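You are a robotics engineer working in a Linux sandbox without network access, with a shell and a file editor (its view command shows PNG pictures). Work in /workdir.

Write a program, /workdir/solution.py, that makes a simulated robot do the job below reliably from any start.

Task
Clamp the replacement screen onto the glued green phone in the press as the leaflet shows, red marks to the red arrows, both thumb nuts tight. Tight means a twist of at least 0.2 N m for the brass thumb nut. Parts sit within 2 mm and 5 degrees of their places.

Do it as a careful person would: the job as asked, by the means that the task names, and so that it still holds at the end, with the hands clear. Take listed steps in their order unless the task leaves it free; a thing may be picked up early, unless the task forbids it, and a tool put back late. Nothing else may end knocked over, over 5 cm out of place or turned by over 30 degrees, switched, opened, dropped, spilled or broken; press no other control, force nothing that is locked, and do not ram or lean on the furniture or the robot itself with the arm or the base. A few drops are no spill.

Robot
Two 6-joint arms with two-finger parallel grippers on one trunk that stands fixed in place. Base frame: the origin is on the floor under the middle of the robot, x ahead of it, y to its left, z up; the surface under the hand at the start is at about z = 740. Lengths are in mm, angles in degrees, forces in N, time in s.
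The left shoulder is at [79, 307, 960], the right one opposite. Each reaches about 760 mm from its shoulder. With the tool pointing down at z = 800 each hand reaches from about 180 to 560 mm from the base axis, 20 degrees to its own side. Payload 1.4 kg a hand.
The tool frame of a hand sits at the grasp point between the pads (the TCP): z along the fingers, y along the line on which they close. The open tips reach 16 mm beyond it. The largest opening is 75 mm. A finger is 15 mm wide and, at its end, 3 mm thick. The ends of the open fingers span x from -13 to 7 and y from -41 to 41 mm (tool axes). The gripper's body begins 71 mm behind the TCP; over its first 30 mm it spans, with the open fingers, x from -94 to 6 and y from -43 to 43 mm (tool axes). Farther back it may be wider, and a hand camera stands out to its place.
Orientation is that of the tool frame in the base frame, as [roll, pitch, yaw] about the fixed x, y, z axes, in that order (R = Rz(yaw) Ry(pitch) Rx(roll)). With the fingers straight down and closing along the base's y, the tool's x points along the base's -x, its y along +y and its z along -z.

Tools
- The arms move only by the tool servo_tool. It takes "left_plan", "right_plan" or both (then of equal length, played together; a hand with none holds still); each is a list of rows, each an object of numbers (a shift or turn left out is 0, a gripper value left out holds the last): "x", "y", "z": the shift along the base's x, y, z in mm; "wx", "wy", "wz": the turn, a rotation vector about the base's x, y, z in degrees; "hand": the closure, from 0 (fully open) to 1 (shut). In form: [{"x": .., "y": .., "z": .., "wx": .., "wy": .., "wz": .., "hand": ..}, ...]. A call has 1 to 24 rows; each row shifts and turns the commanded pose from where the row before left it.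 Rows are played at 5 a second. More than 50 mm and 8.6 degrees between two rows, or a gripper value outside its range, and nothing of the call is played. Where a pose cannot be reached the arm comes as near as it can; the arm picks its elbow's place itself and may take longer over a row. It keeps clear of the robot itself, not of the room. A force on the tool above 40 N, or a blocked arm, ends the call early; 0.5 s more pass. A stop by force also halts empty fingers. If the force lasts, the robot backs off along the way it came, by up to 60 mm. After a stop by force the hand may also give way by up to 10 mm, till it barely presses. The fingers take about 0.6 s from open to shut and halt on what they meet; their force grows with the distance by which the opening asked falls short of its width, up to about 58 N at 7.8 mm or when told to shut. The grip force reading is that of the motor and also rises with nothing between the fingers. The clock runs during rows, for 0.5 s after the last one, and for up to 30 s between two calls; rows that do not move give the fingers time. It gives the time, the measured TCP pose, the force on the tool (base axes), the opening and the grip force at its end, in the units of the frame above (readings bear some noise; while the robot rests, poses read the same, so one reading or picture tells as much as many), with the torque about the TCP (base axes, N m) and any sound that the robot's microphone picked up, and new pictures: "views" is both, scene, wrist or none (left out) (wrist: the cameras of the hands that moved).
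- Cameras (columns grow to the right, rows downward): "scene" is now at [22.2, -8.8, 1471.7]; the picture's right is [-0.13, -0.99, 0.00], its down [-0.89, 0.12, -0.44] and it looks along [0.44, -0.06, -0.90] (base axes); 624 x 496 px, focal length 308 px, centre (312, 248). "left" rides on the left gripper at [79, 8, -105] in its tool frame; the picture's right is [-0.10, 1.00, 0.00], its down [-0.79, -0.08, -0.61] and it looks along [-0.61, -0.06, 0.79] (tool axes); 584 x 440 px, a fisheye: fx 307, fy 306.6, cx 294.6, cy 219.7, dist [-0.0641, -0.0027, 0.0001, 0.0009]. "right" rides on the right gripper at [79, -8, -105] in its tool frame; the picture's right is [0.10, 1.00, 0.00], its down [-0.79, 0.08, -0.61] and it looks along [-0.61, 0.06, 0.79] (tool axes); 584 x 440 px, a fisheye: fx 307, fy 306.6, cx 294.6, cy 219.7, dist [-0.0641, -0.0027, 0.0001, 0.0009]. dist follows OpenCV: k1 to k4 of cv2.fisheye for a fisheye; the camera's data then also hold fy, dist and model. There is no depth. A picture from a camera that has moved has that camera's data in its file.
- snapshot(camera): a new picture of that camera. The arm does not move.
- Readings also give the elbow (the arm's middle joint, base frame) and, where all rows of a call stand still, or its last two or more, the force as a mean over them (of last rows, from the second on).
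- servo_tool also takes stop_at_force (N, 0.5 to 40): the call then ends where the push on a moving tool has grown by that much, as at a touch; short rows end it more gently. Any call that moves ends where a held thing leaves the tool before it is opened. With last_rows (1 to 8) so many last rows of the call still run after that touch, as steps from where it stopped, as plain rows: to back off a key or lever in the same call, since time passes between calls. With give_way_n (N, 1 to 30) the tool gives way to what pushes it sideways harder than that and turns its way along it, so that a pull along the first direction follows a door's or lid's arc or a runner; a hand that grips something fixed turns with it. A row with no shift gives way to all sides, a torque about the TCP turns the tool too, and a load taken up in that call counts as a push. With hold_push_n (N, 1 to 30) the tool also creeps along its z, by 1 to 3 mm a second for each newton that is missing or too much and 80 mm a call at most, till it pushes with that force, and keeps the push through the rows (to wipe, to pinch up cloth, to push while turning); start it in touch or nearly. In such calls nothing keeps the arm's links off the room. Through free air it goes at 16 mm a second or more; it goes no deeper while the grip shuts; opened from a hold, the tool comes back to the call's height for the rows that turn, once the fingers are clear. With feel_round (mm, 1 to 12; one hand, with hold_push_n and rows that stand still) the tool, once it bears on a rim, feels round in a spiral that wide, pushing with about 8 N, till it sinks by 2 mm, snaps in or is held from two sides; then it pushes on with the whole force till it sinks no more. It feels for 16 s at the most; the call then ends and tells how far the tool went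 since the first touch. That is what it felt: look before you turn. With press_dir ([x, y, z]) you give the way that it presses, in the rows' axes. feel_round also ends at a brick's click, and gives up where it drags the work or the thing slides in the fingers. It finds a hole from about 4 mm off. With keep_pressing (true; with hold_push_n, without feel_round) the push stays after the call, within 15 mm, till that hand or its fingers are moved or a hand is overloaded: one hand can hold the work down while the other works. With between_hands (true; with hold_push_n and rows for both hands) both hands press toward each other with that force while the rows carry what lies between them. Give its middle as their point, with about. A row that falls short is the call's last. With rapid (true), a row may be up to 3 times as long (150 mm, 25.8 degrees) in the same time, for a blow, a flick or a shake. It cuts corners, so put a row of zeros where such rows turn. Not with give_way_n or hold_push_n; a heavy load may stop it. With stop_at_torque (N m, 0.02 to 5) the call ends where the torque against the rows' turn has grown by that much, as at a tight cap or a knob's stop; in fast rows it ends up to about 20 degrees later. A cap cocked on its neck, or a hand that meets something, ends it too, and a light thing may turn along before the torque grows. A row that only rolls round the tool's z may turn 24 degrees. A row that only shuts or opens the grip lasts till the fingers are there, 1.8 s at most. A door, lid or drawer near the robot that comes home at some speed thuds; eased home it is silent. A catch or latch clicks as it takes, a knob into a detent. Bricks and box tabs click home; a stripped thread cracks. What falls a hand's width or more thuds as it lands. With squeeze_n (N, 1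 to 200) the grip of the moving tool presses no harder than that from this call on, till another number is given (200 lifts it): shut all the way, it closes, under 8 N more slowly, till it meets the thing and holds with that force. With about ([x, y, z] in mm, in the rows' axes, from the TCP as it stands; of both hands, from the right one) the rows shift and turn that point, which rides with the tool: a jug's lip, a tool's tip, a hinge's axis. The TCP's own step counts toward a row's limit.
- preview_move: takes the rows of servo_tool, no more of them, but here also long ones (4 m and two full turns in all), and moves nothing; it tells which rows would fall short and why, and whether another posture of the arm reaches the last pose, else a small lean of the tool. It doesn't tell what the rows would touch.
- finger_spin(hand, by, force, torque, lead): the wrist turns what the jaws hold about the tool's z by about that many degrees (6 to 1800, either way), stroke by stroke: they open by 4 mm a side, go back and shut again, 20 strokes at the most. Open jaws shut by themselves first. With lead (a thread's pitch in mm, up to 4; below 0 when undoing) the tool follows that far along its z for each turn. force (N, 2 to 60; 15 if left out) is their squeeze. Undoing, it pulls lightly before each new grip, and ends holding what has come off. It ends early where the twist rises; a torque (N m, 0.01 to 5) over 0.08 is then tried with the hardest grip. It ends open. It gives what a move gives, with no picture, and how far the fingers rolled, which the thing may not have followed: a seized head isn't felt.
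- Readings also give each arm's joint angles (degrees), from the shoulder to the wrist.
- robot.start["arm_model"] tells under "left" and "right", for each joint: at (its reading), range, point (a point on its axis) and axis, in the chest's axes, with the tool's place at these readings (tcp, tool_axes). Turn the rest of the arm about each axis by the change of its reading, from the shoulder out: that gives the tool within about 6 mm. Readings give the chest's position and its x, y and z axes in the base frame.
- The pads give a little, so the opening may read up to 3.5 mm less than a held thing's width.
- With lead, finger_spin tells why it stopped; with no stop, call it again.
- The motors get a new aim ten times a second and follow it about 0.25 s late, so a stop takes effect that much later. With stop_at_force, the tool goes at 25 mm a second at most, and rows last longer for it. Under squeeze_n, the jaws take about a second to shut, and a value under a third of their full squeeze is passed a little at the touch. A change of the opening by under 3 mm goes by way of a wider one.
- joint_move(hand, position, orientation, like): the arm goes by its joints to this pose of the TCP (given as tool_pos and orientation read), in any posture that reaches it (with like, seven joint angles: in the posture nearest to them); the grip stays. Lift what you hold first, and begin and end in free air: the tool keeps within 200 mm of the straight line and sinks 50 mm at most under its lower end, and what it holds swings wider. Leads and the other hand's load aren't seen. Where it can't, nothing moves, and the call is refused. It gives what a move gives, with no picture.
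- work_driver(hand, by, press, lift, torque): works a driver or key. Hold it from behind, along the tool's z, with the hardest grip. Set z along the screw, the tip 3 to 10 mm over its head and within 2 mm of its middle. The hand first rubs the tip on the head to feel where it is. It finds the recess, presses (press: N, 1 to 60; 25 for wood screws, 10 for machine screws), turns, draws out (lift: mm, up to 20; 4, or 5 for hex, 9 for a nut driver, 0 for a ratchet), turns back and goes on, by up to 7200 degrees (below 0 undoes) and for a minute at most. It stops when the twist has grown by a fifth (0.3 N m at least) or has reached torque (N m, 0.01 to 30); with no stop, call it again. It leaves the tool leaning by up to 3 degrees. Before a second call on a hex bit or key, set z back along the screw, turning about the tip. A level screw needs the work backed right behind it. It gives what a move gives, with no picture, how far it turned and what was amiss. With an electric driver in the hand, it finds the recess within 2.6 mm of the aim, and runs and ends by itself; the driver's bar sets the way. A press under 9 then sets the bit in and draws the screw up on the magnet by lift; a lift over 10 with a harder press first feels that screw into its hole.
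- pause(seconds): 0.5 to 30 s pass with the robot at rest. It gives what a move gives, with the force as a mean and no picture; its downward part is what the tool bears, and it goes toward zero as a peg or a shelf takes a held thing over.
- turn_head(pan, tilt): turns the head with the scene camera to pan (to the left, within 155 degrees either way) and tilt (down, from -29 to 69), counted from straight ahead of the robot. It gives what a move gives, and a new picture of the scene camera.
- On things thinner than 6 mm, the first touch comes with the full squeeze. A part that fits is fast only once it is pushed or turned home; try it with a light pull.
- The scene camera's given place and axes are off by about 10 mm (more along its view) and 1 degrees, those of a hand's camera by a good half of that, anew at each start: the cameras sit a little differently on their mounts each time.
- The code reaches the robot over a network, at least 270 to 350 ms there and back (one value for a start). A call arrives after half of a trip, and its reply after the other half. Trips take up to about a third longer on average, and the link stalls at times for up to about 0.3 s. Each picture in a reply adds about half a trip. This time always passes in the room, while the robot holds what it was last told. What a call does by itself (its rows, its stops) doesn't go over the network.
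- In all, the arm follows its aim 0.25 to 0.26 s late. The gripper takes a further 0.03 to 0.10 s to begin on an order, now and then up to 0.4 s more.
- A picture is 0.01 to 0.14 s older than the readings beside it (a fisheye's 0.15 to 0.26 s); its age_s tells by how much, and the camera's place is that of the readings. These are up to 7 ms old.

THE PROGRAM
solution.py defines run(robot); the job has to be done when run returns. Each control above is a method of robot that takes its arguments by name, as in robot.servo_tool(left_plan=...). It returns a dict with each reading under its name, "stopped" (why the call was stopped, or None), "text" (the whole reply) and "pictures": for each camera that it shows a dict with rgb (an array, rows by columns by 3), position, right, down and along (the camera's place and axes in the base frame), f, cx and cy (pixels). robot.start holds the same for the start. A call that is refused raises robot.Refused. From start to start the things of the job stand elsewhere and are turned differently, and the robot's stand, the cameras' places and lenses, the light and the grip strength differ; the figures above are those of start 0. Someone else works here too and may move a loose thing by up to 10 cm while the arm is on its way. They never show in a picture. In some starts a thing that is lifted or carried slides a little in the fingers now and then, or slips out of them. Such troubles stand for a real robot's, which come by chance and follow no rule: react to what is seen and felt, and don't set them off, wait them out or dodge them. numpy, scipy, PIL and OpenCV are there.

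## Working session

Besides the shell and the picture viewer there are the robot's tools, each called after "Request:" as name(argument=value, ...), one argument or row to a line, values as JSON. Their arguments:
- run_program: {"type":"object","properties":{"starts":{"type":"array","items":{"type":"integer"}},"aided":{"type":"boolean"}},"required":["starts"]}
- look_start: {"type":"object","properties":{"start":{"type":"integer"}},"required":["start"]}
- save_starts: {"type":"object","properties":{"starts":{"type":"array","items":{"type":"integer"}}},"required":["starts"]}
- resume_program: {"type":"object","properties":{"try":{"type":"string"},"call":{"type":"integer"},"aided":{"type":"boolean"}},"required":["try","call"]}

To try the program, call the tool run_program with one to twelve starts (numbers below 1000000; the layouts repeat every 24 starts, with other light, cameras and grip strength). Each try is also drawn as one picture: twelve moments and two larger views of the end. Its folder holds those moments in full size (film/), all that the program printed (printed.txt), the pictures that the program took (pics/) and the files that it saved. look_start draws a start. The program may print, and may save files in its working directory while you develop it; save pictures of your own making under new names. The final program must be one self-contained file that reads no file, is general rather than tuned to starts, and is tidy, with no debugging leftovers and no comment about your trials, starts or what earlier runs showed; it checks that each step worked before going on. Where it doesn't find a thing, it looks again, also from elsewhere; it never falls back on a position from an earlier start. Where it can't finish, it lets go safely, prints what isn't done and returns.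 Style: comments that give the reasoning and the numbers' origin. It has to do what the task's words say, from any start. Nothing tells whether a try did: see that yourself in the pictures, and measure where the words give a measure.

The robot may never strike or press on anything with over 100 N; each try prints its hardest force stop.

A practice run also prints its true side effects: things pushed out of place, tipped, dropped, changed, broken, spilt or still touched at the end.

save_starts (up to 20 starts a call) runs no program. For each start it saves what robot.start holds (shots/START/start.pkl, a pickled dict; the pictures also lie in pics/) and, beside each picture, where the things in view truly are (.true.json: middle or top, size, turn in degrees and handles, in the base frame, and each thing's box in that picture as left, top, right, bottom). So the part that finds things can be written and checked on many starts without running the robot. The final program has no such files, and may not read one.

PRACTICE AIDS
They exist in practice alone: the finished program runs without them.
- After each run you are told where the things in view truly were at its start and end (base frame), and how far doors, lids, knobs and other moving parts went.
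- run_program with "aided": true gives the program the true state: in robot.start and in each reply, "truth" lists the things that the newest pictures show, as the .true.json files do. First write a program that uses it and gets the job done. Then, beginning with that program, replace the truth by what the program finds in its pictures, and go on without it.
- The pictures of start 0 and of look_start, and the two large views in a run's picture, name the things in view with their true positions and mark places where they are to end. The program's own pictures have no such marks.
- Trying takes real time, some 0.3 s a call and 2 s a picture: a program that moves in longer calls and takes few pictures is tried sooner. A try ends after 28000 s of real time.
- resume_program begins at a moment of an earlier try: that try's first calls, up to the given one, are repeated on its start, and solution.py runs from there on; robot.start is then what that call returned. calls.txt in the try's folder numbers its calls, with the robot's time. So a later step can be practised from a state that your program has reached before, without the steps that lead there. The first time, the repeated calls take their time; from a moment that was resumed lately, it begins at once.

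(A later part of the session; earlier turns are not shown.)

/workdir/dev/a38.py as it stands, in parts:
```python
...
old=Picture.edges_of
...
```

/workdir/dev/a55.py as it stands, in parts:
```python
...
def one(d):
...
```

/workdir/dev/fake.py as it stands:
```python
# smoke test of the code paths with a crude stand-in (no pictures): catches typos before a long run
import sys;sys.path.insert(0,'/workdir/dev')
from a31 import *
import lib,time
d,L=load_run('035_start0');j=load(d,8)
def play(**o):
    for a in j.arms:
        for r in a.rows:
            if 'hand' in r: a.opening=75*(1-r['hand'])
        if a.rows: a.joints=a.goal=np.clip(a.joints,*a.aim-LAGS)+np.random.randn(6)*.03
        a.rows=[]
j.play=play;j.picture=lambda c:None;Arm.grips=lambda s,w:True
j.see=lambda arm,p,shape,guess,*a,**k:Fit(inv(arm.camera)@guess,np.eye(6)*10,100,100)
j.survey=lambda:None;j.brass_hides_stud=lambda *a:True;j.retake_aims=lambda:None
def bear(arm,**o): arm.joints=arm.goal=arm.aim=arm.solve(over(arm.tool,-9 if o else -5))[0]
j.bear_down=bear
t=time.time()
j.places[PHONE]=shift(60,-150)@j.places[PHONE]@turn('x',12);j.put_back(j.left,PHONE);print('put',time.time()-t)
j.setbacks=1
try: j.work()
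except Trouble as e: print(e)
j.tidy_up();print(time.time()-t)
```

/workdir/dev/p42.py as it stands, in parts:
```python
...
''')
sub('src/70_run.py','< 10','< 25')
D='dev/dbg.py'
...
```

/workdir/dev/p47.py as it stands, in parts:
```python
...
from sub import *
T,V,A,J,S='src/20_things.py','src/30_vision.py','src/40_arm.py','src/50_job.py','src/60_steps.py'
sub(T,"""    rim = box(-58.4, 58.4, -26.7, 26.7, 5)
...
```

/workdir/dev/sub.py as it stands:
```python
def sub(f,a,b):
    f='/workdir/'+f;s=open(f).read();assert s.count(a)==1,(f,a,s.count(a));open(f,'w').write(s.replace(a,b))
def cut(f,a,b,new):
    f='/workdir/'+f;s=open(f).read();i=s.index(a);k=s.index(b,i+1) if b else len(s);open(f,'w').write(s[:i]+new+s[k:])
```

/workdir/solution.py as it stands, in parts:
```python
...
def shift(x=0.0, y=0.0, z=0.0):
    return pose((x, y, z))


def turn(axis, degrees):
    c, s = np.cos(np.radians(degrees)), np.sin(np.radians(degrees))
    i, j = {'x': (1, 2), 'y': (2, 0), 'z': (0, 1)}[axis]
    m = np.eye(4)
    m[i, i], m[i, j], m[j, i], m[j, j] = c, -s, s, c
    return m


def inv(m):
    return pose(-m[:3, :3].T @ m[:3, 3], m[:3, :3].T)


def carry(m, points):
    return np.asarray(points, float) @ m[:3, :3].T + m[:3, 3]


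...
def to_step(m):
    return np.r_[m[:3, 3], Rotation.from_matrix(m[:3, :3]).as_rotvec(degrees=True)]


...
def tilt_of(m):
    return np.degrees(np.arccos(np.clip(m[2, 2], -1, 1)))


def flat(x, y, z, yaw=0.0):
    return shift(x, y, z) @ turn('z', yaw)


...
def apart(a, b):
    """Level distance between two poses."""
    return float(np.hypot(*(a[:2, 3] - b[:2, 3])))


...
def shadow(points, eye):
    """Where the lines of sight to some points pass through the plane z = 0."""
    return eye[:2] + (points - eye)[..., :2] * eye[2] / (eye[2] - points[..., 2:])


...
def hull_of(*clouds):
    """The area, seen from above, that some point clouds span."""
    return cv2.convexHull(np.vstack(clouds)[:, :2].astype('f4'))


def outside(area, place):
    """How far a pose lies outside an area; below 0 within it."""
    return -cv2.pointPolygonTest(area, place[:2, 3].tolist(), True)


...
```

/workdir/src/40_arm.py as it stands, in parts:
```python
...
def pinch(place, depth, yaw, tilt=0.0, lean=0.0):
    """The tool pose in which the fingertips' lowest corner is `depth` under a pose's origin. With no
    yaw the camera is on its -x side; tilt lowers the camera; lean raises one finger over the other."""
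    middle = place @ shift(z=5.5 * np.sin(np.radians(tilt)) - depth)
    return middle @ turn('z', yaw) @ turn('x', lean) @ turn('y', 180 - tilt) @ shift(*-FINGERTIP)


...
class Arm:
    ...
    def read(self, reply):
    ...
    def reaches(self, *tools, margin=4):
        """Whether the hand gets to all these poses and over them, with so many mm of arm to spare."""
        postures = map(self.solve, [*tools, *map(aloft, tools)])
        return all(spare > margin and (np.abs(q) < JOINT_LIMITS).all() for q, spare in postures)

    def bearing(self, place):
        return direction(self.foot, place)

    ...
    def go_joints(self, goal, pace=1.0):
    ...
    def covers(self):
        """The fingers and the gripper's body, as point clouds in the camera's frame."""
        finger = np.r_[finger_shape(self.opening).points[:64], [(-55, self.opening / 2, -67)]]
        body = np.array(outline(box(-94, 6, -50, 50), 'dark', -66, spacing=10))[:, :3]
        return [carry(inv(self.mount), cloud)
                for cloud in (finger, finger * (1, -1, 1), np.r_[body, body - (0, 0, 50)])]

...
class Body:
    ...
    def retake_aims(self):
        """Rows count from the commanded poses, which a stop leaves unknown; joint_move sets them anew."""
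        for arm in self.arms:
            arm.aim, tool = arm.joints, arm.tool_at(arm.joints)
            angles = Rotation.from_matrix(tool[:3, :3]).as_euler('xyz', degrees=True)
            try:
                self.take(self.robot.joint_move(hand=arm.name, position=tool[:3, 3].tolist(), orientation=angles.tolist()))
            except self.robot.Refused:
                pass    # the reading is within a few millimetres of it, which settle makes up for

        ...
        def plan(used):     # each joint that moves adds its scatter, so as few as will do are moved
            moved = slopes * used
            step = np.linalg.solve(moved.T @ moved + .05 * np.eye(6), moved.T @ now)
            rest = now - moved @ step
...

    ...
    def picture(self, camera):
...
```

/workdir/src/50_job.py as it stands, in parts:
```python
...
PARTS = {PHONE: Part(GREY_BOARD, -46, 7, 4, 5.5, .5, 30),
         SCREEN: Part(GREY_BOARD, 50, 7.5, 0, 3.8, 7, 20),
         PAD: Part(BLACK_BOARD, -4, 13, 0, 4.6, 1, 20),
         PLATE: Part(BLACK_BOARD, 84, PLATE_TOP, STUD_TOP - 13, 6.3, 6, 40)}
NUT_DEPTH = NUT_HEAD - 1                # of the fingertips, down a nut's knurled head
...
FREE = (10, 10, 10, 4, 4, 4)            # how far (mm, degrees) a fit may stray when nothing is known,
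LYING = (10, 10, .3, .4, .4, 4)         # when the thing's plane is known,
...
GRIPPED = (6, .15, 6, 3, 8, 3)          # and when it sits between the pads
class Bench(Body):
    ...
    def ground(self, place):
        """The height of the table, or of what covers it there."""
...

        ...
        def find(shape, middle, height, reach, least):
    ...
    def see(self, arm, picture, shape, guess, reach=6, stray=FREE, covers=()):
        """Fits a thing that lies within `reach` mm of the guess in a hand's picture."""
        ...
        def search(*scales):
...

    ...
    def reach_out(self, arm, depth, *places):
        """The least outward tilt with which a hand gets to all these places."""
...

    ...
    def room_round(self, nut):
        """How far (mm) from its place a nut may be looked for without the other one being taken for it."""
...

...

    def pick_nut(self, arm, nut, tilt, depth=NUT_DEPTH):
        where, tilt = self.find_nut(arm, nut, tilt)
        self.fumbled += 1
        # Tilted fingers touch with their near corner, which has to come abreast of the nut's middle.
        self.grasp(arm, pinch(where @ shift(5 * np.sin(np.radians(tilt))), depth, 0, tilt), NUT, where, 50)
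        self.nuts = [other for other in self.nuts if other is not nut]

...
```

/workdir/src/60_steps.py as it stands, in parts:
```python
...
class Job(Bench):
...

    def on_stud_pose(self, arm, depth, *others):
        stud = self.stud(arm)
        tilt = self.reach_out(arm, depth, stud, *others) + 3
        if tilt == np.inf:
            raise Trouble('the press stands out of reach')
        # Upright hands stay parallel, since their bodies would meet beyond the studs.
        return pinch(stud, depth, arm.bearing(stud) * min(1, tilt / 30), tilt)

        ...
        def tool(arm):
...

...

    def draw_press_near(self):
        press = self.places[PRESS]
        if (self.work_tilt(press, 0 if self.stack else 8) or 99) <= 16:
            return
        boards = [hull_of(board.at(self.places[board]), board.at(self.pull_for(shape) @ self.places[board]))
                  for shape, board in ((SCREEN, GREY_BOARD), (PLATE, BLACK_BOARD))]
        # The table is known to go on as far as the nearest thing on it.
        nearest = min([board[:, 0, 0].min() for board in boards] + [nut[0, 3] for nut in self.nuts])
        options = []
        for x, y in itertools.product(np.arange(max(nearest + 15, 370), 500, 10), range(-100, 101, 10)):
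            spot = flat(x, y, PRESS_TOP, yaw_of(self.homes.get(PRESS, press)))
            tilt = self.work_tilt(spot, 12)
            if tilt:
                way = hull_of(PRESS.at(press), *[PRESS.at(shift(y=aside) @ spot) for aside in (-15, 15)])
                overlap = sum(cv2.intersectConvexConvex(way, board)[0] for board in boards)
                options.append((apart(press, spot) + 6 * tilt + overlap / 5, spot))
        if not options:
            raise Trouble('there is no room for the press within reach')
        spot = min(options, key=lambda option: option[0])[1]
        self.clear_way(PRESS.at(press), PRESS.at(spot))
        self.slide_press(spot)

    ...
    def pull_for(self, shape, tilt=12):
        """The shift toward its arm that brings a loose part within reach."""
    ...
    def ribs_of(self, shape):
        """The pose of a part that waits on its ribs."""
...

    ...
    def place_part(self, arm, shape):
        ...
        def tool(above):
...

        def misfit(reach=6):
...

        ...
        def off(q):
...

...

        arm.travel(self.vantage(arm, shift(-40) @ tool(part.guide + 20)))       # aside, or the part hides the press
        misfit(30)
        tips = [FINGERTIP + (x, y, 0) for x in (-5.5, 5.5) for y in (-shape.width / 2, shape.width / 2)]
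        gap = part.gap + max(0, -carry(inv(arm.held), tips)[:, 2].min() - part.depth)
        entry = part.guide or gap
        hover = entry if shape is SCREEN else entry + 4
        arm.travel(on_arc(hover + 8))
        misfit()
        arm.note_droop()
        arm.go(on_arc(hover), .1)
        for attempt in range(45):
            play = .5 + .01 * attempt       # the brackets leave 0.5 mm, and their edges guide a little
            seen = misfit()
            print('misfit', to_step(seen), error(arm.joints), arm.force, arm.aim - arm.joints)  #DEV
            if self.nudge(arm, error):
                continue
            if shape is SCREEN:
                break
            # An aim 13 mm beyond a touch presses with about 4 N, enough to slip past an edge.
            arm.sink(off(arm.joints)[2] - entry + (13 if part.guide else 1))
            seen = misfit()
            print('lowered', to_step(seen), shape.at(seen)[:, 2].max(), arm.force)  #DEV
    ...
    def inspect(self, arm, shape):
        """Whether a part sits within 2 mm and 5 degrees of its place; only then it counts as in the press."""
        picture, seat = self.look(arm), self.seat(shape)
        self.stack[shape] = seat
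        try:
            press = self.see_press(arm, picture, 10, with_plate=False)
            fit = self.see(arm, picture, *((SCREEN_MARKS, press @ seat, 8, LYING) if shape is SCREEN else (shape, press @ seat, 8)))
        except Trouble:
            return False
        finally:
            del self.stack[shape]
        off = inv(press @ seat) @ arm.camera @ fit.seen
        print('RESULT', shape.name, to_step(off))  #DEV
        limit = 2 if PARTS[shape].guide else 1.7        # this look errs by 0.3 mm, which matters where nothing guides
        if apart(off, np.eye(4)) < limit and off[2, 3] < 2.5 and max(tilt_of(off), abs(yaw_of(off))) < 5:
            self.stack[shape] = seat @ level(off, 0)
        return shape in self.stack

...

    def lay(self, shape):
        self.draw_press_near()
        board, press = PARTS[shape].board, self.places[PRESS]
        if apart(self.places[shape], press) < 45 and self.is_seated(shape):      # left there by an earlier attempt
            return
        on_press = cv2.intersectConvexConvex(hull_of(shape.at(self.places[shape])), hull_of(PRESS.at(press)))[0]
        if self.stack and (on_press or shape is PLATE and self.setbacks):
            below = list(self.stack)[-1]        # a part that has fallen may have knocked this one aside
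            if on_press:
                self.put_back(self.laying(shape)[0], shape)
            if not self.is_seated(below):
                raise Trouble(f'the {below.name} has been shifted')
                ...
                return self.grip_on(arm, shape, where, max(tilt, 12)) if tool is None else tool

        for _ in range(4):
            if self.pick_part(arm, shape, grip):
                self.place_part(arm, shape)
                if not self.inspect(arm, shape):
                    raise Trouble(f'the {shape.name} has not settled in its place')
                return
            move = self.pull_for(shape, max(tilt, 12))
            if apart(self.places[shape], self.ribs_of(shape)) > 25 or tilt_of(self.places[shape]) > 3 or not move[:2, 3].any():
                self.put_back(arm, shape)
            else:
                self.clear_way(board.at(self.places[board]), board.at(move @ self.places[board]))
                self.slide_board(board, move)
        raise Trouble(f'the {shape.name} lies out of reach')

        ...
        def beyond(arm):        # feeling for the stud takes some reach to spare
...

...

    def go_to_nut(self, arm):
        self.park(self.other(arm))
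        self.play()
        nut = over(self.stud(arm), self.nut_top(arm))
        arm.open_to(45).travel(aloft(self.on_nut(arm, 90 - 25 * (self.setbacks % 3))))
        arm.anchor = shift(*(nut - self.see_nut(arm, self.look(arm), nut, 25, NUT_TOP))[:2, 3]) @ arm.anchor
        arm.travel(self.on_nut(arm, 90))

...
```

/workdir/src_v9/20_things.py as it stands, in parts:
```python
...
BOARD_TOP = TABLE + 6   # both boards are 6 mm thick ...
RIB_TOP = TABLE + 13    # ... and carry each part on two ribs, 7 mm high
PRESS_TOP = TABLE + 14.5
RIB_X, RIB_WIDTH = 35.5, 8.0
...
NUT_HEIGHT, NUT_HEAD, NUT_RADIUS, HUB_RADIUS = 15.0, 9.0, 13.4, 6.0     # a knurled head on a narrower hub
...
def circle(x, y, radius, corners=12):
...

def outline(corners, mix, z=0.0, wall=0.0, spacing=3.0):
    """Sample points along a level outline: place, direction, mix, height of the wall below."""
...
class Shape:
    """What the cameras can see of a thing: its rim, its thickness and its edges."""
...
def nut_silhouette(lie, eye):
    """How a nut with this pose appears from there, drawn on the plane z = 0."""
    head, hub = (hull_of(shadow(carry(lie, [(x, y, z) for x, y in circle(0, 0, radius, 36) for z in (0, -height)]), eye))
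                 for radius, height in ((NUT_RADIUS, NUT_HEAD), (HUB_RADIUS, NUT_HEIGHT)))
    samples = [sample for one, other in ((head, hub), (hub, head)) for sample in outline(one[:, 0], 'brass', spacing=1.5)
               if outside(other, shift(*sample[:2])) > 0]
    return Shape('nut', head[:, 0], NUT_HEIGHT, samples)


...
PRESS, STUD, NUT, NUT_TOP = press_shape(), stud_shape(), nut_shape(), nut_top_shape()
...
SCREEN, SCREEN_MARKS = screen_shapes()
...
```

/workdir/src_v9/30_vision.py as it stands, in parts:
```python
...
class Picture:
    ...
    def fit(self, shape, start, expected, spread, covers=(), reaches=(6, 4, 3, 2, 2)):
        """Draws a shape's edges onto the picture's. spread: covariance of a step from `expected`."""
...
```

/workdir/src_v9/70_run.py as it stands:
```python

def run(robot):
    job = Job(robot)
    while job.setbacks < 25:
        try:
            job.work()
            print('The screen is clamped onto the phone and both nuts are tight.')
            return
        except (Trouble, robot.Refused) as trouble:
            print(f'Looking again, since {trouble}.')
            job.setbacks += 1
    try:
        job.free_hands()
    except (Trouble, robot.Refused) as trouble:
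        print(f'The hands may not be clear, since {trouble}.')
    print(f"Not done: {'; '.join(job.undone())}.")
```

```bash
cd /workdir && cat > dev/a64.py <<'E'
import glob,re,sys,numpy as np
w=lambda a:(a+180)%360-180
for f in sorted(glob.glob('runs/'+sys.argv[1]+'/log.txt')):
    L=open(f).read().split('\n');o=[]
    for tag in ('TRUTH clamp','TRUTH tidy_up'):
        l=[x for x in L if tag in x][-1]
        p=int(re.search(r'plate \S+ (-?\d+)',l)[1])
        n=sorted((int(y),int(a)) for y,a in re.findall(r'nut -?\d+,(-?\d+),\d+ (-?\d+)',l))
        o.append(np.array([a-p for _,a in n]))
    t=[x for x in L if ' turns ' in x]
    print(f.split('start')[1][:-8],w(o[1]-o[0]) if len(o[0])==len(o[1]) else o,len(t),'|',' || '.join(re.sub(r'/[-\d.]+','',x.split(' [')[0]) for x in t[-2:]))
E
python dev/a64.py '05[678]*'
```

```text
83 [1 1] 7 |  6:0.27 12:0.31 18:0.45 turns 6.20 left ||  6:0.45 turns 6.25 right
84 [0 0] 9 |  6:0.26 12:0.37 18:0.51 turns 6.27 left ||  6:0.46 turns 6.33 right
85 [-1 -1] 6 |  6:0.28 12:0.37 18:0.34 24:0.43 turns 6.22 right ||  6:0.46 turns 6.17 left
86 [0 0] 6 |  6:0.35 12:0.45 turns 6.18 right ||  6:0.33 12:0.48 turns 6.18 left
87 [2 1] 6 |  6:0.40 12:0.50 turns 6.18 right ||  6:0.30 12:0.47 turns 6.18 left
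88 [1 1] 6 |  6:0.37 12:0.35 18:0.52 turns 6.20 right ||  6:0.58 turns 6.17 left
89 [2 0] 6 |  6:0.32 12:0.52 turns 6.18 right ||  6:0.43 turns 6.15 left
90 [1 1] 10 |  6:0.46 turns 6.37 right ||  6:0.52 turns 6.30 left
91 [1 1] 6 |  6:0.27 12:0.46 turns 6.18 right ||  6:0.30 12:0.37 18:0.50 turns 6.20 left
92 [0 0] 8 |  6:0.40 12:0.57 turns 6.20 right ||  6:0.53 turns 6.25 left
93 [0 0] 6 |  6:0.31 12:0.52 turns 6.18 right ||  6:0.25 12:0.29 18:0.39 24:0.45 turns 6.22 left
94 [2 1] 6 |  6:0.40 12:0.47 turns 6.18 right ||  6:0.31 12:0.45 turns 6.18 left
100 [1 0] 8 |  6:0.42 turns 6.20 right ||  6:0.21 12:0.37 18:0.76 turns 6.32 left
101 [0 0] 6 |  6:0.45 turns 6.17 right ||  6:0.28 12:0.33 18:0.45 turns 6.20 left
102 [-1  0] 7 |  6:0.51 turns 6.17 left ||  6:0.49 turns 6.27 right
103 [1 0] 7 |  6:0.36 12:0.40 18:0.44 turns 6.20 left ||  6:0.48 turns 6.25 right
104 [3 1] 6 |  6:0.35 12:0.51 turns 6.18 right ||  6:0.36 12:0.44 turns 6.17 left
105 [0 1] 6 |  6:0.24 12:0.35 18:0.44 turns 6.20 right ||  6:0.38 12:0.36 18:0.50 turns 6.20 left
106 [1 0] 6 |  6:0.27 12:0.36 18:0.43 turns 6.20 right ||  6:0.43 turns 6.17 left
95 [-1 -1] 6 |  6:0.35 12:0.49 turns 6.18 left ||  6:0.55 turns 6.17 right
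96 [0 0] 6 |  6:0.32 12:0.39 18:0.46 turns 6.20 right ||  6:0.44 turns 6.17 left
97 [1 1] 6 |  6:0.41 12:0.37 18:0.46 turns 6.20 left ||  6:0.69 turns 6.17 right
98 [2 0] 6 |  6:0.36 12:0.55 turns 6.18 right ||  6:0.35 12:0.48 turns 6.18 left
99 [ 0 -1] 6 |  6:0.26 12:0.37 18:0.46 turns 6.20 right ||  6:0.32 12:0.33 18:0.50 turns 6.20 left
107 [1 1] 6 |  6:0.31 12:0.61 turns 6.18 left ||  6:0.56 turns 6.17 right
108 [0 0] 6 |  6:0.44 turns 6.17 right ||  6:0.34 12:0.38 18:0.44 turns 6.17 left
109 [0 0] 8 |  6:0.24 12:0.28 18:0.48 turns 6.27 right ||  6:0.26 12:0.40 18:0.51 turns 6.32 left
110 [1 0] 6 |  6:0.37 12:0.51 turns 6.18 right ||  6:0.25 12:0.41 18:0.52 turns 6.20 left
111 [ 1 -1] 6 |  6:0.47 turns 6.17 right ||  6:0.41 12:0.33 18:0.65 turns 6.20 left
112 [1 0] 6 |  6:0.23 12:0.35 18:0.46 turns 6.20 right ||  6:0.32 12:0.43 turns 6.18 left
113 [2 0] 6 |  6:0.35 12:0.44 turns 6.18 right ||  6:0.37 12:0.42 turns 6.17 left
114 [-1 -1] 6 |  6:0.26 12:0.35 18:0.41 24:0.48 turns 6.22 right ||  6:0.34 12:0.43 turns 6.18 left
115 [1 0] 6 |  6:0.40 12:0.45 turns 6.18 right ||  6:0.29 12:0.37 18:0.42 turns 6.20 left
116 [0 0] 6 |  6:0.42 turns 6.17 right ||  6:0.29 12:0.20 24:0.47 turns 6.20 left
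117 [1 0] 6 |  6:0.38 12:0.49 turns 6.18 right ||  6:0.26 12:0.43 turns 6.18 left
118 [1 2] 6 |  6:0.25 12:0.31 18:0.35 24:0.44 turns 6.22 right ||  6:0.41 12:0.39 18:0.50 turns 6.20 left
```

```bash
cd /workdir && for s in 107 108 112 116; do grep " turns \|TRUTH tighten" runs/058_start$s/log.txt | sed 's/\/[-0-9.]*//g; s/ \[.*//; s/.*TRUTH.*\(pad [^;]*\); \(plate[^;]*\); \(nut[^;]*; nut[^;]*\);.*/      \1 \2 \3/' ; echo; done | cut -c1-220
```

```text
 6:0.02 12:0.05 24:0.01 36:-0.02 48:0.01 60:0.01 72:-0.04 84:0.00 96:-0.04 108:0.02 120:-0.01 132:0.03 144:-0.01 turns 5.90 right
      pad 468,-21,765 -88 t0 plate 468,-20,772 -87 t0 nut 471,-98,783 -70 t0; nut 464,58,783 166 t0
 6:0.02 12:0.01 24:-0.01 36:0.04 48:0.01 60:0.01 72:0.03 84:0.03 96:0.01 108:0.00 120:0.00 132:0.00 144:0.00 turns 5.90 left
      pad 468,-21,765 -88 t0 plate 468,-20,772 -87 t0 nut 471,-98,783 -71 t0; nut 464,58,783 21 t0
 6:0.02 12:0.01 24:0.00 36:0.04 48:0.02 60:0.09 72:0.19 84:0.34 90:0.43 turns 6.15 right
      pad 468,-21,765 -88 t0 plate 468,-20,771 -87 t0 nut 471,-98,783 -157 t0; nut 464,58,783 21 t0
 6:0.05 12:0.09 24:0.06 36:0.04 48:0.05 60:0.11 72:0.20 84:0.25 90:0.35 turns 6.15 left
      pad 468,-21,764 -88 t0 plate 468,-20,771 -87 t0 nut 471,-98,783 -157 t0; nut 464,58,783 -66 t0
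 6:0.31 12:0.61 turns 6.18 left
      pad 468,-21,764 -88 t0 plate 468,-20,771 -87 t0 nut 471,-98,783 -157 t0; nut 464,58,783 -74 t0
 6:0.56 turns 6.17 right
      pad 468,-21,764 -88 t0 plate 468,-20,771 -87 t0 nut 471,-98,783 -158 t0; nut 464,58,783 -74 t0

 6:-0.03 12:0.01 24:0.05 36:-0.01 48:-0.02 60:0.03 72:0.02 84:0.00 96:0.01 108:0.04 120:0.02 132:0.01 144:0.05 turns 5.90 right
      pad 463,9,765 -92 t0 plate 462,9,772 -91 t0 nut 463,87,783 -101 t0; nut 461,-69,783 22 t0
 6:0.02 12:-0.04 24:0.05 36:0.06 48:0.06 60:0.01 72:0.00 84:0.00 96:0.05 108:0.00 120:0.03 132:0.00 144:0.03 turns 5.90 left
      pad 463,9,765 -92 t0 plate 462,9,771 -91 t0 nut 463,87,783 115 t0; nut 461,-69,783 22 t0
 6:0.00 12:-0.01 24:0.01 36:0.04 48:0.05 60:0.08 72:0.19 84:0.34 90:0.43 turns 6.15 right
      pad 463,9,764 -92 t0 plate 462,9,771 -91 t0 nut 463,87,783 118 t0; nut 460,-69,783 -64 t0
 6:0.07 12:0.09 24:0.09 36:0.11 48:0.12 60:0.24 66:0.26 72:0.39 78:0.42 turns 6.12 left
      pad 463,9,764 -92 t0 plate 462,9,771 -91 t0 nut 464,87,783 44 t0; nut 460,-69,783 -65 t0
 6:0.44 turns 6.17 right
      pad 463,9,764 -92 t0 plate 462,9,771 -91 t0 nut 464,87,783 43 t0; nut 460,-69,783 -65 t0
 6:0.34 12:0.38 18:0.44 turns 6.17 left
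      pad 463,9,764 -92 t0 plate 462,9,771 -91 t0 nut 463,87,783 35 t0; nut 460,-69,783 -65 t0

 6:-0.03 12:0.01 24:0.00 36:0.05 48:0.00 60:0.03 72:0.02 84:-0.03 96:-0.03 108:0.01 120:0.00 132:0.00 144:0.01 turns 5.90 right
      pad 460,2,765 -89 t0 plate 460,2,772 -89 t0 nut 458,79,783 -101 t0; nut 461,-77,783 -68 t0
 6:-0.03 12:-0.03 24:0.00 36:0.02 48:-0.02 60:0.04 72:0.00 84:-0.01 96:-0.04 108:0.00 120:0.01 132:-0.03 144:0.01 turns 5.90 left
      pad 460,2,765 -89 t0 plate 460,2,772 -89 t0 nut 458,79,783 115 t0; nut 461,-77,783 -68 t0
 6:0.03 12:0.03 24:0.02 36:0.02 48:0.05 60:0.01 72:0.07 84:0.08 90:0.03 turns 6.15 right
      pad 460,2,764 -89 t0 plate 460,2,771 -89 t0 nut 458,79,783 116 t0; nut 461,-77,783 -158 t0
 6:0.00 12:0.02 24:0.03 36:-0.01 48:0.01 60:0.08 72:0.13 84:0.20 90:0.36 turns 6.15 left
      pad 460,2,764 -89 t0 plate 459,2,771 -89 t0 nut 458,79,783 30 t0; nut 461,-77,783 -158 t0
 6:0.23 12:0.35 18:0.46 turns 6.20 right
      pad 459,2,764 -89 t0 plate 459,2,771 -89 t0 nut 458,79,783 29 t0; nut 461,-77,783 -172 t0
 6:0.32 12:0.43 turns 6.18 left
      pad 459,2,764 -89 t0 plate 459,2,771 -89 t0 nut 457,79,783 22 t0; nut 461,-77,783 -172 t0

 6:0.01 12:0.00 24:-0.05 36:-0.01 48:0.00 60:-0.03 72:0.05 84:0.01 96:-0.01 108:0.04 120:-0.01 132:0.00 144:0.02 turns 5.90 right
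      pad 469,16,765 -90 t0 plate 469,15,772 -90 t0 nut 469,-62,783 -67 t0; nut 469,94,783 -9 t0
 6:0.00 12:-0.01 24:0.06 36:0.00 48:-0.01 60:0.01 72:0.02 84:-0.02 96:-0.01 108:0.00 120:-0.01 132:-0.02 144:0.01 turns 5.90 left
      pad 469,16,765 -90 t0 plate 469,16,771 -90 t0 nut 469,-62,783 -67 t0; nut 468,94,783 -153 t0
 6:0.03 12:-0.02 24:0.04 36:0.01 48:0.10 60:0.09 72:0.18 84:0.30 90:0.42 turns 6.15 right
      pad 469,16,764 -90 t0 plate 469,15,771 -90 t0 nut 469,-62,783 -153 t0; nut 468,94,783 -153 t0
 6:0.02 12:0.06 24:0.08 36:0.09 48:0.10 60:0.20 72:0.32 78:0.37 84:0.47 turns 6.13 left
      pad 469,16,764 -90 t0 plate 469,15,771 -90 t0 nut 469,-62,783 -153 t0; nut 468,94,783 128 t0
 6:0.42 turns 6.17 right
      pad 469,16,764 -90 t0 plate 469,15,771 -90 t0 nut 469,-62,783 -156 t0; nut 468,94,783 128 t0
 6:0.29 12:0.20 24:0.47 turns 6.20 left
      pad 468,16,764 -90 t0 plate 469,16,771 -90 t0 nut 469,-62,783 -156 t0; nut 468,94,783 122 t0
```

```bash
cd /workdir && cp -r src src_v10 && cat > src/00_doc.py <<'E'
"""Clamps the replacement screen onto the glued phone in the press.

The order is the leaflet's: phone into the brackets, screen onto the phone (red marks to the red
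arrows), rubber pad, pressure plate over the studs, both thumb nuts on, and tightened in turn.

The scene camera finds the things to within a centimetre or two. The arms are soft and their readings
are some degrees off, so the last millimetres are steered by the hand cameras: outlines of known
size are fitted to a picture that shows both the held part and the press. Where the press or a board
stands too far out for an upright hand, it is drawn near, and pushed back at the end.

Each step checks its result and raises Trouble if that is amiss. The hands are then freed, the bench
is looked at afresh, and the work goes on from whatever is still to do.

Lengths are in mm, angles in degrees, forces in N and twists in N m.
"""
E
cat > dev/final.py <<'E'
import glob,re
parts=[''.join(l for l in open(f) if not l.rstrip().endswith('#DEV')).strip('\n') for f in sorted(glob.glob('/workdir/src/[0-8]*.py'))]
open('/workdir/solution.py','w').write(parts[0]+'\n'+'\n\n\n'.join(parts[1:])+'\n')
E
python dev/final.py; python -m pyflakes solution.py; wc solution.py; awk 'length>120{n++} length>125{print FNR": "length} END{print n}' solution.py | tr '\n' ' '; grep -n "print(\|open(\|DEV\|truth" solution.py; grep -n "#" solution.py | grep -i "start\|trial\|try\b\|tries\|run\b\|earlier"
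```

```text
 1725 11579 90677 solution.py
603: 130 913: 130 933: 129 1050: 144 1082: 127 1284: 129 1301: 130 1329: 138 1341: 132 1346: 129 1429: 132 1478: 127 1495: 138 1498: 126 25 1716:            print('The screen is clamped onto the phone and both nuts are tight.')
1719:            print(f'Looking again, since {trouble}.')
1724:        print(f'The hands may not be clear, since {trouble}.')
1725:    print(f"Not done: {'; '.join(job.undone())}.")
456:# Link lengths and ranges are those of robot.start['arm_model'], the ranges less a margin.
1455:        if apart(self.places[shape], press) < 45 and self.is_seated(shape):      # left there by an earlier attempt
python3.13: No module named pyflakes
```

```bash
cd /workdir && cat > dev/lint.py <<'E'
import ast,builtins,collections,symtable
src=open('/workdir/solution.py').read();t=ast.parse(src)
loads=collections.Counter(n.id for n in ast.walk(t) if isinstance(n,ast.Name) and isinstance(n.ctx,ast.Load))
attrs=collections.Counter(n.attr for n in ast.walk(t) if isinstance(n,ast.Attribute) and isinstance(n.ctx,ast.Load))
for n in ast.walk(t):
    if isinstance(n,ast.FunctionDef):
        if not loads[n.name]+attrs[n.name] and n.name not in('run','__init__'): print('unused def',n.name)
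        L={x.id for x in ast.walk(n) if isinstance(x,ast.Name) and isinstance(x.ctx,ast.Load)}
        for x in ast.walk(n):
            if isinstance(x,ast.Name) and isinstance(x.ctx,ast.Store) and x.id not in L and x.id!='_': print('unused local',n.name,x.id)
            if isinstance(x,ast.arg) and x.arg not in L: print('unused arg',n.name,x.arg)
    if isinstance(n,ast.Attribute) and isinstance(n.ctx,ast.Store) and not attrs[n.attr]: print('unused attr',n.attr)
top=symtable.symtable(src,'s','exec');G={s.get_name() for s in top.get_symbols() if s.is_assigned() or s.is_imported()}
print('unused globals',[g for g in G if not loads[g]])
def walk(tab):
    for s in tab.get_symbols():
        if s.is_global() and s.get_name() not in G and not hasattr(builtins,s.get_name()): print('undefined',tab.get_name(),s.get_name())
    for c in tab.get_children(): walk(c)
walk(top)
defined={n.name for n in ast.walk(t) if isinstance(n,ast.FunctionDef)}|{n.attr for n in ast.walk(t) if isinstance(n,ast.Attribute) and isinstance(n.ctx,ast.Store)}|{n.id for n in ast.walk(t) if isinstance(n,ast.Name) and isinstance(n.ctx,ast.Store)}
print('unknown attrs',{n.attr for n in ast.walk(t) if isinstance(n,ast.Attribute) and isinstance(n.value,ast.Name) and n.value.id in('self','arm','picture','shape','fit','job') and n.attr not in defined})
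E
python dev/lint.py; awk 'length>120{print FILENAME":"FNR": "$0}' src/*.py | grep -v "#DEV"
```

```text
unused arg nudge self
unused arg park self
unused arg let_go self
unused arg reach_out self
unused arg holding_nut_at self
unused globals ['run']
unknown attrs set()
src/20_things.py:117:     head, hub = (hull_of(shadow(carry(lie, [(x, y, z) for x, y in circle(0, 0, radius, 36) for z in (0, -height)]), eye))
src/20_things.py:119:     samples = [sample for one, other in ((head, hub), (hub, head)) for sample in outline(one[:, 0], 'brass', spacing=1.5)
src/40_arm.py:141:         lag = np.select([gap > .02, gap < -.02], [np.clip(lag, up, up + LAGS[0]), np.clip(lag, down + LAGS[1], down)], lag)
src/40_arm.py:150:             steps = np.array([np.r_[(b.round(1) - a.round(1))[:3, 3], to_step(b @ inv(a))[3:]] for a, b in zip(tools, tools[1:])])
src/40_arm.py:256:                 self.take(self.robot.joint_move(hand=arm.name, position=tool[:3, 3].tolist(), orientation=angles.tolist()))
src/40_arm.py:273:         step = min((plan(used) for used in itertools.product((0, 1), repeat=6) if any(used)), key=lambda plan: plan[0])[1]
src/50_job.py:103:         if not find(PRESS, self.places.get(PRESS, shift(500)), PRESS_TOP, (160, 160) if self.stack else (280, 400), .25):
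src/50_job.py:154:             return [picture.fit(shape, start, expected if stray is GRIPPED else start, np.diag(np.square(stray)), covers, reaches)
src/50_job.py:175:         samples = PRESS.samples[[all(outside(area, shift(*spot)) > 1.2 for area in areas) for spot in shadow(PRESS.points, eye)]]
src/50_job.py:293:             return not arm.reaches(pinch(nut, NUT_DEPTH, arm.bearing(nut) + twist, tilt)), max(nut[2, 3] - NUT_HEAD, *map(self.ground, fingers))
src/50_job.py:325:         spot = max(spots, key=lambda spot: (all(apart(spot, other) > 50 for other in others), apart(spot, self.places[PRESS])))
src/60_steps.py:69:         move, top = shift(*(goal - self.places[PRESS])[:2, 3]), max([PARTS[shape].top for shape in self.stack], default=0)
src/60_steps.py:159:         rib = min((flat(x, row, RIB_TOP - BOARD_TOP, 90) for x in (-RIB_X, RIB_X)), key=lambda rib: apart(where @ rib, arm.foot))
src/60_steps.py:168:         self.places = {shape: move @ place if outside(area, place) < 0 else place for shape, place in self.places.items()}
src/60_steps.py:169:         self.nuts = [move @ nut if nut[2, 3] > TABLE + NUT_HEIGHT and outside(area, nut) < 20 else nut for nut in self.nuts]
src/60_steps.py:177:         fingers = [where @ shift(x, side * (shape.width / 2 + aside)) for x in (-10, 10) for aside in (4, 11) for side in (-1, 1)]
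src/60_steps.py:205:             return max(self.ground(where @ shift(way * x)) for x in (-end - 16, end + 45)), -apart(where @ shift(way), self.places[PRESS])
src/60_steps.py:217:         options = sorted(options, key=lambda option: option[0] / 20 + abs(option[1]) + abs(option[2] - 12) / 2 + 3 * abs(option[3]))
src/60_steps.py:222:             along = min(range(-45, 46, 15), key=lambda x: 20 * round(self.crowding(shape, where @ shift(x))) + abs(x - favoured))
src/60_steps.py:226:                 ends[:] = [spot @ hold for spot in spots if arm.reaches(spot @ hold)] if arm.reaches(where @ hold) else []
src/60_steps.py:307:             fit = self.see(arm, picture, *((SCREEN_MARKS, press @ seat, 8, LYING) if shape is SCREEN else (shape, press @ seat, 8)))
src/60_steps.py:357:             if apart(self.places[shape], self.ribs_of(shape)) > 25 or tilt_of(self.places[shape]) > 3 or not move[:2, 3].any():
src/60_steps.py:374:             return picture.search(nut_silhouette(lie, inv(plane)[:3, 3]), plane, [self.room_round(nut)] * 2, (0,), 1, covers=arm.covers())
src/60_steps.py:377:         score, seen, yaw = max(((*search(turn('z', yaw) @ on_rim), yaw) for yaw in range(0, 360, 10)), key=lambda hit: hit[0])
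src/60_steps.py:449:             return min(((self.reach_out(arm, NUT_DEPTH, nut, beyond(arm)), arm, nut) for arm in self.arms for nut in nuts),
```

```bash
cd /workdir && cat > dev/p55.py <<'E'
from sub import *
T,V,A,J,S,R='src/20_things.py','src/30_vision.py','src/40_arm.py','src/50_job.py','src/60_steps.py','src/70_run.py'
cut(T,"    head, hub = (hull_of(","    return Shape('nut', head",'''    def cylinder(radius, height):
        return hull_of(shadow(carry(lie, [(x, y, z) for x, y in circle(0, 0, radius, 36) for z in (0, -height)]), eye))

    head, hub = cylinder(NUT_RADIUS, NUT_HEAD), cylinder(HUB_RADIUS, NUT_HEIGHT)
    samples = [sample for one, other in ((head, hub), (hub, head))
               for sample in outline(one[:, 0], 'brass', spacing=1.5) if outside(other, shift(*sample[:2])) > 0]
''')
sub(A,"[gap > .02, gap < -.02], [np.clip","[gap > .02, gap < -.02],\n                        [np.clip")
sub(A,"to_step(b @ inv(a))[3:]] for a, b","to_step(b @ inv(a))[3:]]\n                              for a, b")
sub(A,"""            angles = Rotation.from_matrix(tool[:3, :3]).as_euler('xyz', degrees=True)
""","""            angles = Rotation.from_matrix(tool[:3, :3]).as_euler('xyz', degrees=True).tolist()
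""")
sub(A,"orientation=angles.tolist()","orientation=angles")
sub(A,"""        step = min((plan(used) for used in itertools.product((0, 1), repeat=6) if any(used)), key=lambda plan: plan[0])[1]
        arm.go_joints(arm.joints - step)
""","""        plans = [plan(used) for used in itertools.product((0, 1), repeat=6) if any(used)]
        arm.go_joints(arm.joints - min(plans, key=lambda plan: plan[0])[1])
""")
sub(J,"""        if not find(PRESS, self.places.get(PRESS, shift(500)), PRESS_TOP, (160, 160) if self.stack else (280, 400), .25):
""","""        # The searches span what the arms can reach, round a point 500 mm ahead of the robot.
        reach = (160, 160) if self.stack else (280, 400)
        if not find(PRESS, self.places.get(PRESS, shift(500)), PRESS_TOP, reach, .25):
""")
sub(J,"""            return [picture.fit(shape, start, expected if stray is GRIPPED else start, np.diag(np.square(stray)), covers, reaches)
""","""            spread = np.diag(np.square(stray))
            return [picture.fit(shape, start, expected if stray is GRIPPED else start, spread, covers, reaches)
""")
sub(J,"""        samples = PRESS.samples[[all(outside(area, shift(*spot)) > 1.2 for area in areas) for spot in shadow(PRESS.points, eye)]]
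""","""        samples = PRESS.samples[[all(outside(area, shift(*spot)) > 1.2 for area in areas)
                                 for spot in shadow(PRESS.points, eye)]]
""")
sub(J,"""            return not arm.reaches(pinch(nut, NUT_DEPTH, arm.bearing(nut) + twist, tilt)), max(nut[2, 3] - NUT_HEAD, *map(self.ground, fingers))
""","""            return (not arm.reaches(pinch(nut, NUT_DEPTH, arm.bearing(nut) + twist, tilt)),
                    max(nut[2, 3] - NUT_HEAD, *map(self.ground, fingers)))
""")
sub(J,"for other in others), apart(spot, self.places[PRESS])))","for other in others),\n                                            apart(spot, self.places[PRESS])))")
sub(S,"""        move, top = shift(*(goal - self.places[PRESS])[:2, 3]), max([PARTS[shape].top for shape in self.stack], default=0)
""","""        move = shift(*(goal - self.places[PRESS])[:2, 3])
        top = max([PARTS[shape].top for shape in self.stack], default=0)
""")
sub(S,"""        rib = min((flat(x, row, RIB_TOP - BOARD_TOP, 90) for x in (-RIB_X, RIB_X)), key=lambda rib: apart(where @ rib, arm.foot))
""","""        ribs = [flat(x, row, RIB_TOP - BOARD_TOP, 90) for x in (-RIB_X, RIB_X)]
        rib = min(ribs, key=lambda rib: apart(where @ rib, arm.foot))
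""")
sub(S,"< 0 else place for shape, place","< 0 else place\n                       for shape, place")
sub(S,"< 20 else nut for nut in self.nuts]","< 20 else nut\n                     for nut in self.nuts]")
sub(S,"+ aside)) for x in (-10, 10)","+ aside))\n                   for x in (-10, 10)")
sub(S,"""            return max(self.ground(where @ shift(way * x)) for x in (-end - 16, end + 45)), -apart(where @ shift(way), self.places[PRESS])
""","""            return (max(self.ground(where @ shift(way * x)) for x in (-end - 16, end + 45)),
                    -apart(where @ shift(way), self.places[PRESS]))
""")
sub(S,"""        options = sorted(options, key=lambda option: option[0] / 20 + abs(option[1]) + abs(option[2] - 12) / 2 + 3 * abs(option[3]))
""","""        options = sorted(options, key=lambda option: np.abs(np.subtract(option, (0, 0, 12, 0))) @ (.05, 1, .5, 3))
""")
sub(S,"""            along = min(range(-45, 46, 15), key=lambda x:""","""            along = min(range(-45, 46, 15),
                        key=lambda x:""")
sub(S,"""                ends[:] = [spot @ hold for spot in spots if arm.reaches(spot @ hold)] if arm.reaches(where @ hold) else []
                if ends:
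                    return where @ hold
""","""                if arm.reaches(where @ hold):
                    ends[:] = [spot @ hold for spot in spots if arm.reaches(spot @ hold)]
                    if ends:
                        return where @ hold
""")
sub(S,"""        self.stack[shape] = seat
        try:
""","""        pattern, stray = (SCREEN_MARKS, LYING) if shape is SCREEN else (shape, FREE)
        self.stack[shape] = seat        # for this look only: it hides some of the press's edges
        try:
""")
sub(S,"fit = self.see(arm, picture, *((SCREEN_MARKS, press @ seat, 8, LYING) if shape is SCREEN else (shape, press @ seat, 8)))","fit = self.see(arm, picture, pattern, press @ seat, 8, stray)")
sub(S,"""            move = self.pull_for(shape, max(tilt, 12))
            if apart(self.places[shape], self.ribs_of(shape)) > 25 or tilt_of(self.places[shape]) > 3 or not move[:2, 3].any():
""","""            where, move = self.places[shape], self.pull_for(shape, max(tilt, 12))
            if apart(where, self.ribs_of(shape)) > 25 or tilt_of(where) > 3 or not move[:2, 3].any():
""")
sub(S,"""            return picture.search(nut_silhouette(lie, inv(plane)[:3, 3]), plane, [self.room_round(nut)] * 2, (0,), 1, covers=arm.covers())
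""","""            pattern = nut_silhouette(lie, inv(plane)[:3, 3])
            return picture.search(pattern, plane, [self.room_round(nut)] * 2, (0,), 1, covers=arm.covers())
""")
sub(S,"""        score, seen, yaw = max(((*search(turn('z', yaw) @ on_rim), yaw) for yaw in range(0, 360, 10)), key=lambda hit: hit[0])
""","""        hits = [(*search(turn('z', yaw) @ on_rim), yaw) for yaw in range(0, 360, 10)]
        score, seen, yaw = max(hits, key=lambda hit: hit[0])
""")
sub(S,"""            return min(((self.reach_out(arm, NUT_DEPTH, nut, beyond(arm)), arm, nut) for arm in self.arms for nut in nuts),
                       key=lambda way:""","""            ways = [(self.reach_out(arm, NUT_DEPTH, nut, beyond(arm)), arm, nut) for arm in self.arms for nut in nuts]
            return min(ways, key=lambda way:""")
sub(S,"""            seen = misfit()
            print('misfit', to_step(seen), error""","""            misfit()
            print('misfit', off(arm.joints), error""")
sub(S,"      # left there by an earlier attempt","      # it may have slipped into place")
# docstrings
for f,head,doc in [
 (S,"    def on_stud_pose(self, arm, depth, *others):\n","The tool pose on an arm's stud, tilted enough to reach it and these other places."),
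 (S,"    def draw_press_near(self):\n","Unless both hands can work on the press, slides it to the nearest free spot where they can."),
 (S,"    def lay(self, shape):\n","Brings a part from wherever it lies to its place in the press."),
 (S,"    def go_to_nut(self, arm):\n","Brings the open hand round the nut on its stud, turned back for a stroke."),
 (J,"    def pick_nut(self, arm, nut, tilt, depth=NUT_DEPTH):\n","Lifts a loose nut, with the hand tilted as it will have to be where the nut is going."),
 (R,"def run(robot):\n","Works till the job is done, or gives up with the hands clear after 25 setbacks."),
 ]:
    ind=' '*(len(head)-len(head.lstrip())+4)
    sub(f,head,head+ind+'"""'+doc+'"""\n')
E
cd dev && python p55.py; cd ..; dev/build.sh; python dev/fake.py 2>&1 | tail -3 | cut -c1-200; python dev/final.py; python dev/lint.py; awk 'length>120' solution.py; cat dev/a55.py | head -30
```

```text
the nuts do not stay tight
away press [  7.23 -11.9 ]
3.168138027191162
unused arg nudge self
unused arg park self
unused arg let_go self
unused arg reach_out self
unused arg holding_nut_at self
unused globals ['run']
unknown attrs set()
import sys;sys.path.insert(0,'dev')
from a50 import *
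import re
from multiprocessing import Pool
def one(d):
    r=A();r.start=pickle.load(open('shots/0/start.pkl','rb'));j=Job(r);s=int(d.split('start')[1]);T=json.load(open(f'shots/{s%24}/pics/000_scene.true.json'))['things']
    p=scene(sorted(glob.glob(d+'/pics/*scene.png'))[1]);T=truth(s%24)
    m=j.find_things(p);off=j.places[PRESS][:2,3]-PRESSXY[s%24]
    o=[(int(np.hypot(*(j.places[k][:2,3]-off-T[k.name]['centre'][:2]))),int(wrap(yaw_of(j.places[k])-T[k.name]['yaw']))) for k in PARTS if k.name in T]
    l=[l for l in open(d+'/log.txt') if 'TRUTH survey' in l][0];N=np.array(re.findall(r'nut (-?\d+),(-?\d+)',l),float)
    cov=[sh.at(inv(p.camera)@j.places[sh]) for sh in PARTS]
    sp=sorted([(int(sc),int(np.linalg.norm(N+off-(p.camera@x)[:2,3],axis=1).min())) for sc,x in p.nut_spots(inv(p.camera)@shift(500,0,753),(320,600),cov) if j.reach_out(j.arm_for(p.camera@x),8,p.camera@x)<99])[::-1]
    return s,m and m.name,int(yaw_of(j.places[PRESS])),np.abs(o).max(0).tolist(),[int(np.linalg.norm(N+off-n[:2,3],axis=1).min()) for n in j.nuts],sp[:4]
if __name__=='__main__':
  with Pool(2) as P:
    for x in P.imap(one,sorted(glob.glob('runs/04[67]*'))): print(*x)
```

```bash
cd /workdir && python - <<'E'
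import importlib.util,numpy as np,glob
def load(txt):
    g={};exec(txt,g);return g
new=load(open('solution.py').read());old=load(''.join(open(f).read()+'\n' for f in sorted(glob.glob('src_v10/[1-8]*.py'))))
e=np.array([-80,5,120.])
for lie in (np.eye(4),new['turn']('y',-90)):
    print(np.allclose(new['nut_silhouette'](lie,e).samples,old['nut_silhouette'](lie,e).samples))
E
cp solution.py final_v1.py; head -30 solution.py; tail -22 solution.py
```

```text
True
True
"""Clamps the replacement screen onto the glued phone in the press.

The order is the leaflet's: phone into the brackets, screen onto the phone (red marks to the red
arrows), rubber pad, pressure plate over the studs, both thumb nuts on, and tightened in turn.

The scene camera finds the things to within a centimetre or two. The arms are soft and their readings
are some degrees off, so the last millimetres are steered by the hand cameras: outlines of known
size are fitted to a picture that shows both the held part and the press. Where the press or a board
stands too far out for an upright hand, it is drawn near, and pushed back at the end.

Each step checks its result and raises Trouble if that is amiss. The hands are then freed, the bench
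is looked at afresh, and the work goes on from whatever is still to do.

Lengths are in mm, angles in degrees, forces in N and twists in N m.
"""
import itertools
from collections import namedtuple

import cv2
import numpy as np
from scipy.spatial.transform import Rotation


class Trouble(Exception):
    """A step did not work out; the text says what was seen or felt."""


# ---------------------------------------------------------------- poses
# A pose is a 4x4 matrix. A "step" is six numbers: a shift (mm) and a rotation vector (degrees).

            if max(took.values()) <= 24:        # the pads may slip by one flat of the knurl
                self.clamped = True
                return
        raise Trouble('the nuts do not stay tight')


def run(robot):
    """Works till the job is done, or gives up with the hands clear after 25 setbacks."""
    job = Job(robot)
    while job.setbacks < 25:
        try:
            job.work()
            print('The screen is clamped onto the phone and both nuts are tight.')
            return
        except (Trouble, robot.Refused) as trouble:
            print(f'Looking again, since {trouble}.')
            job.setbacks += 1
    try:
        job.free_hands()
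    except (Trouble, robot.Refused) as trouble:
        print(f'The hands may not be clear, since {trouble}.')
    print(f"Not done: {'; '.join(job.undone())}.")
```

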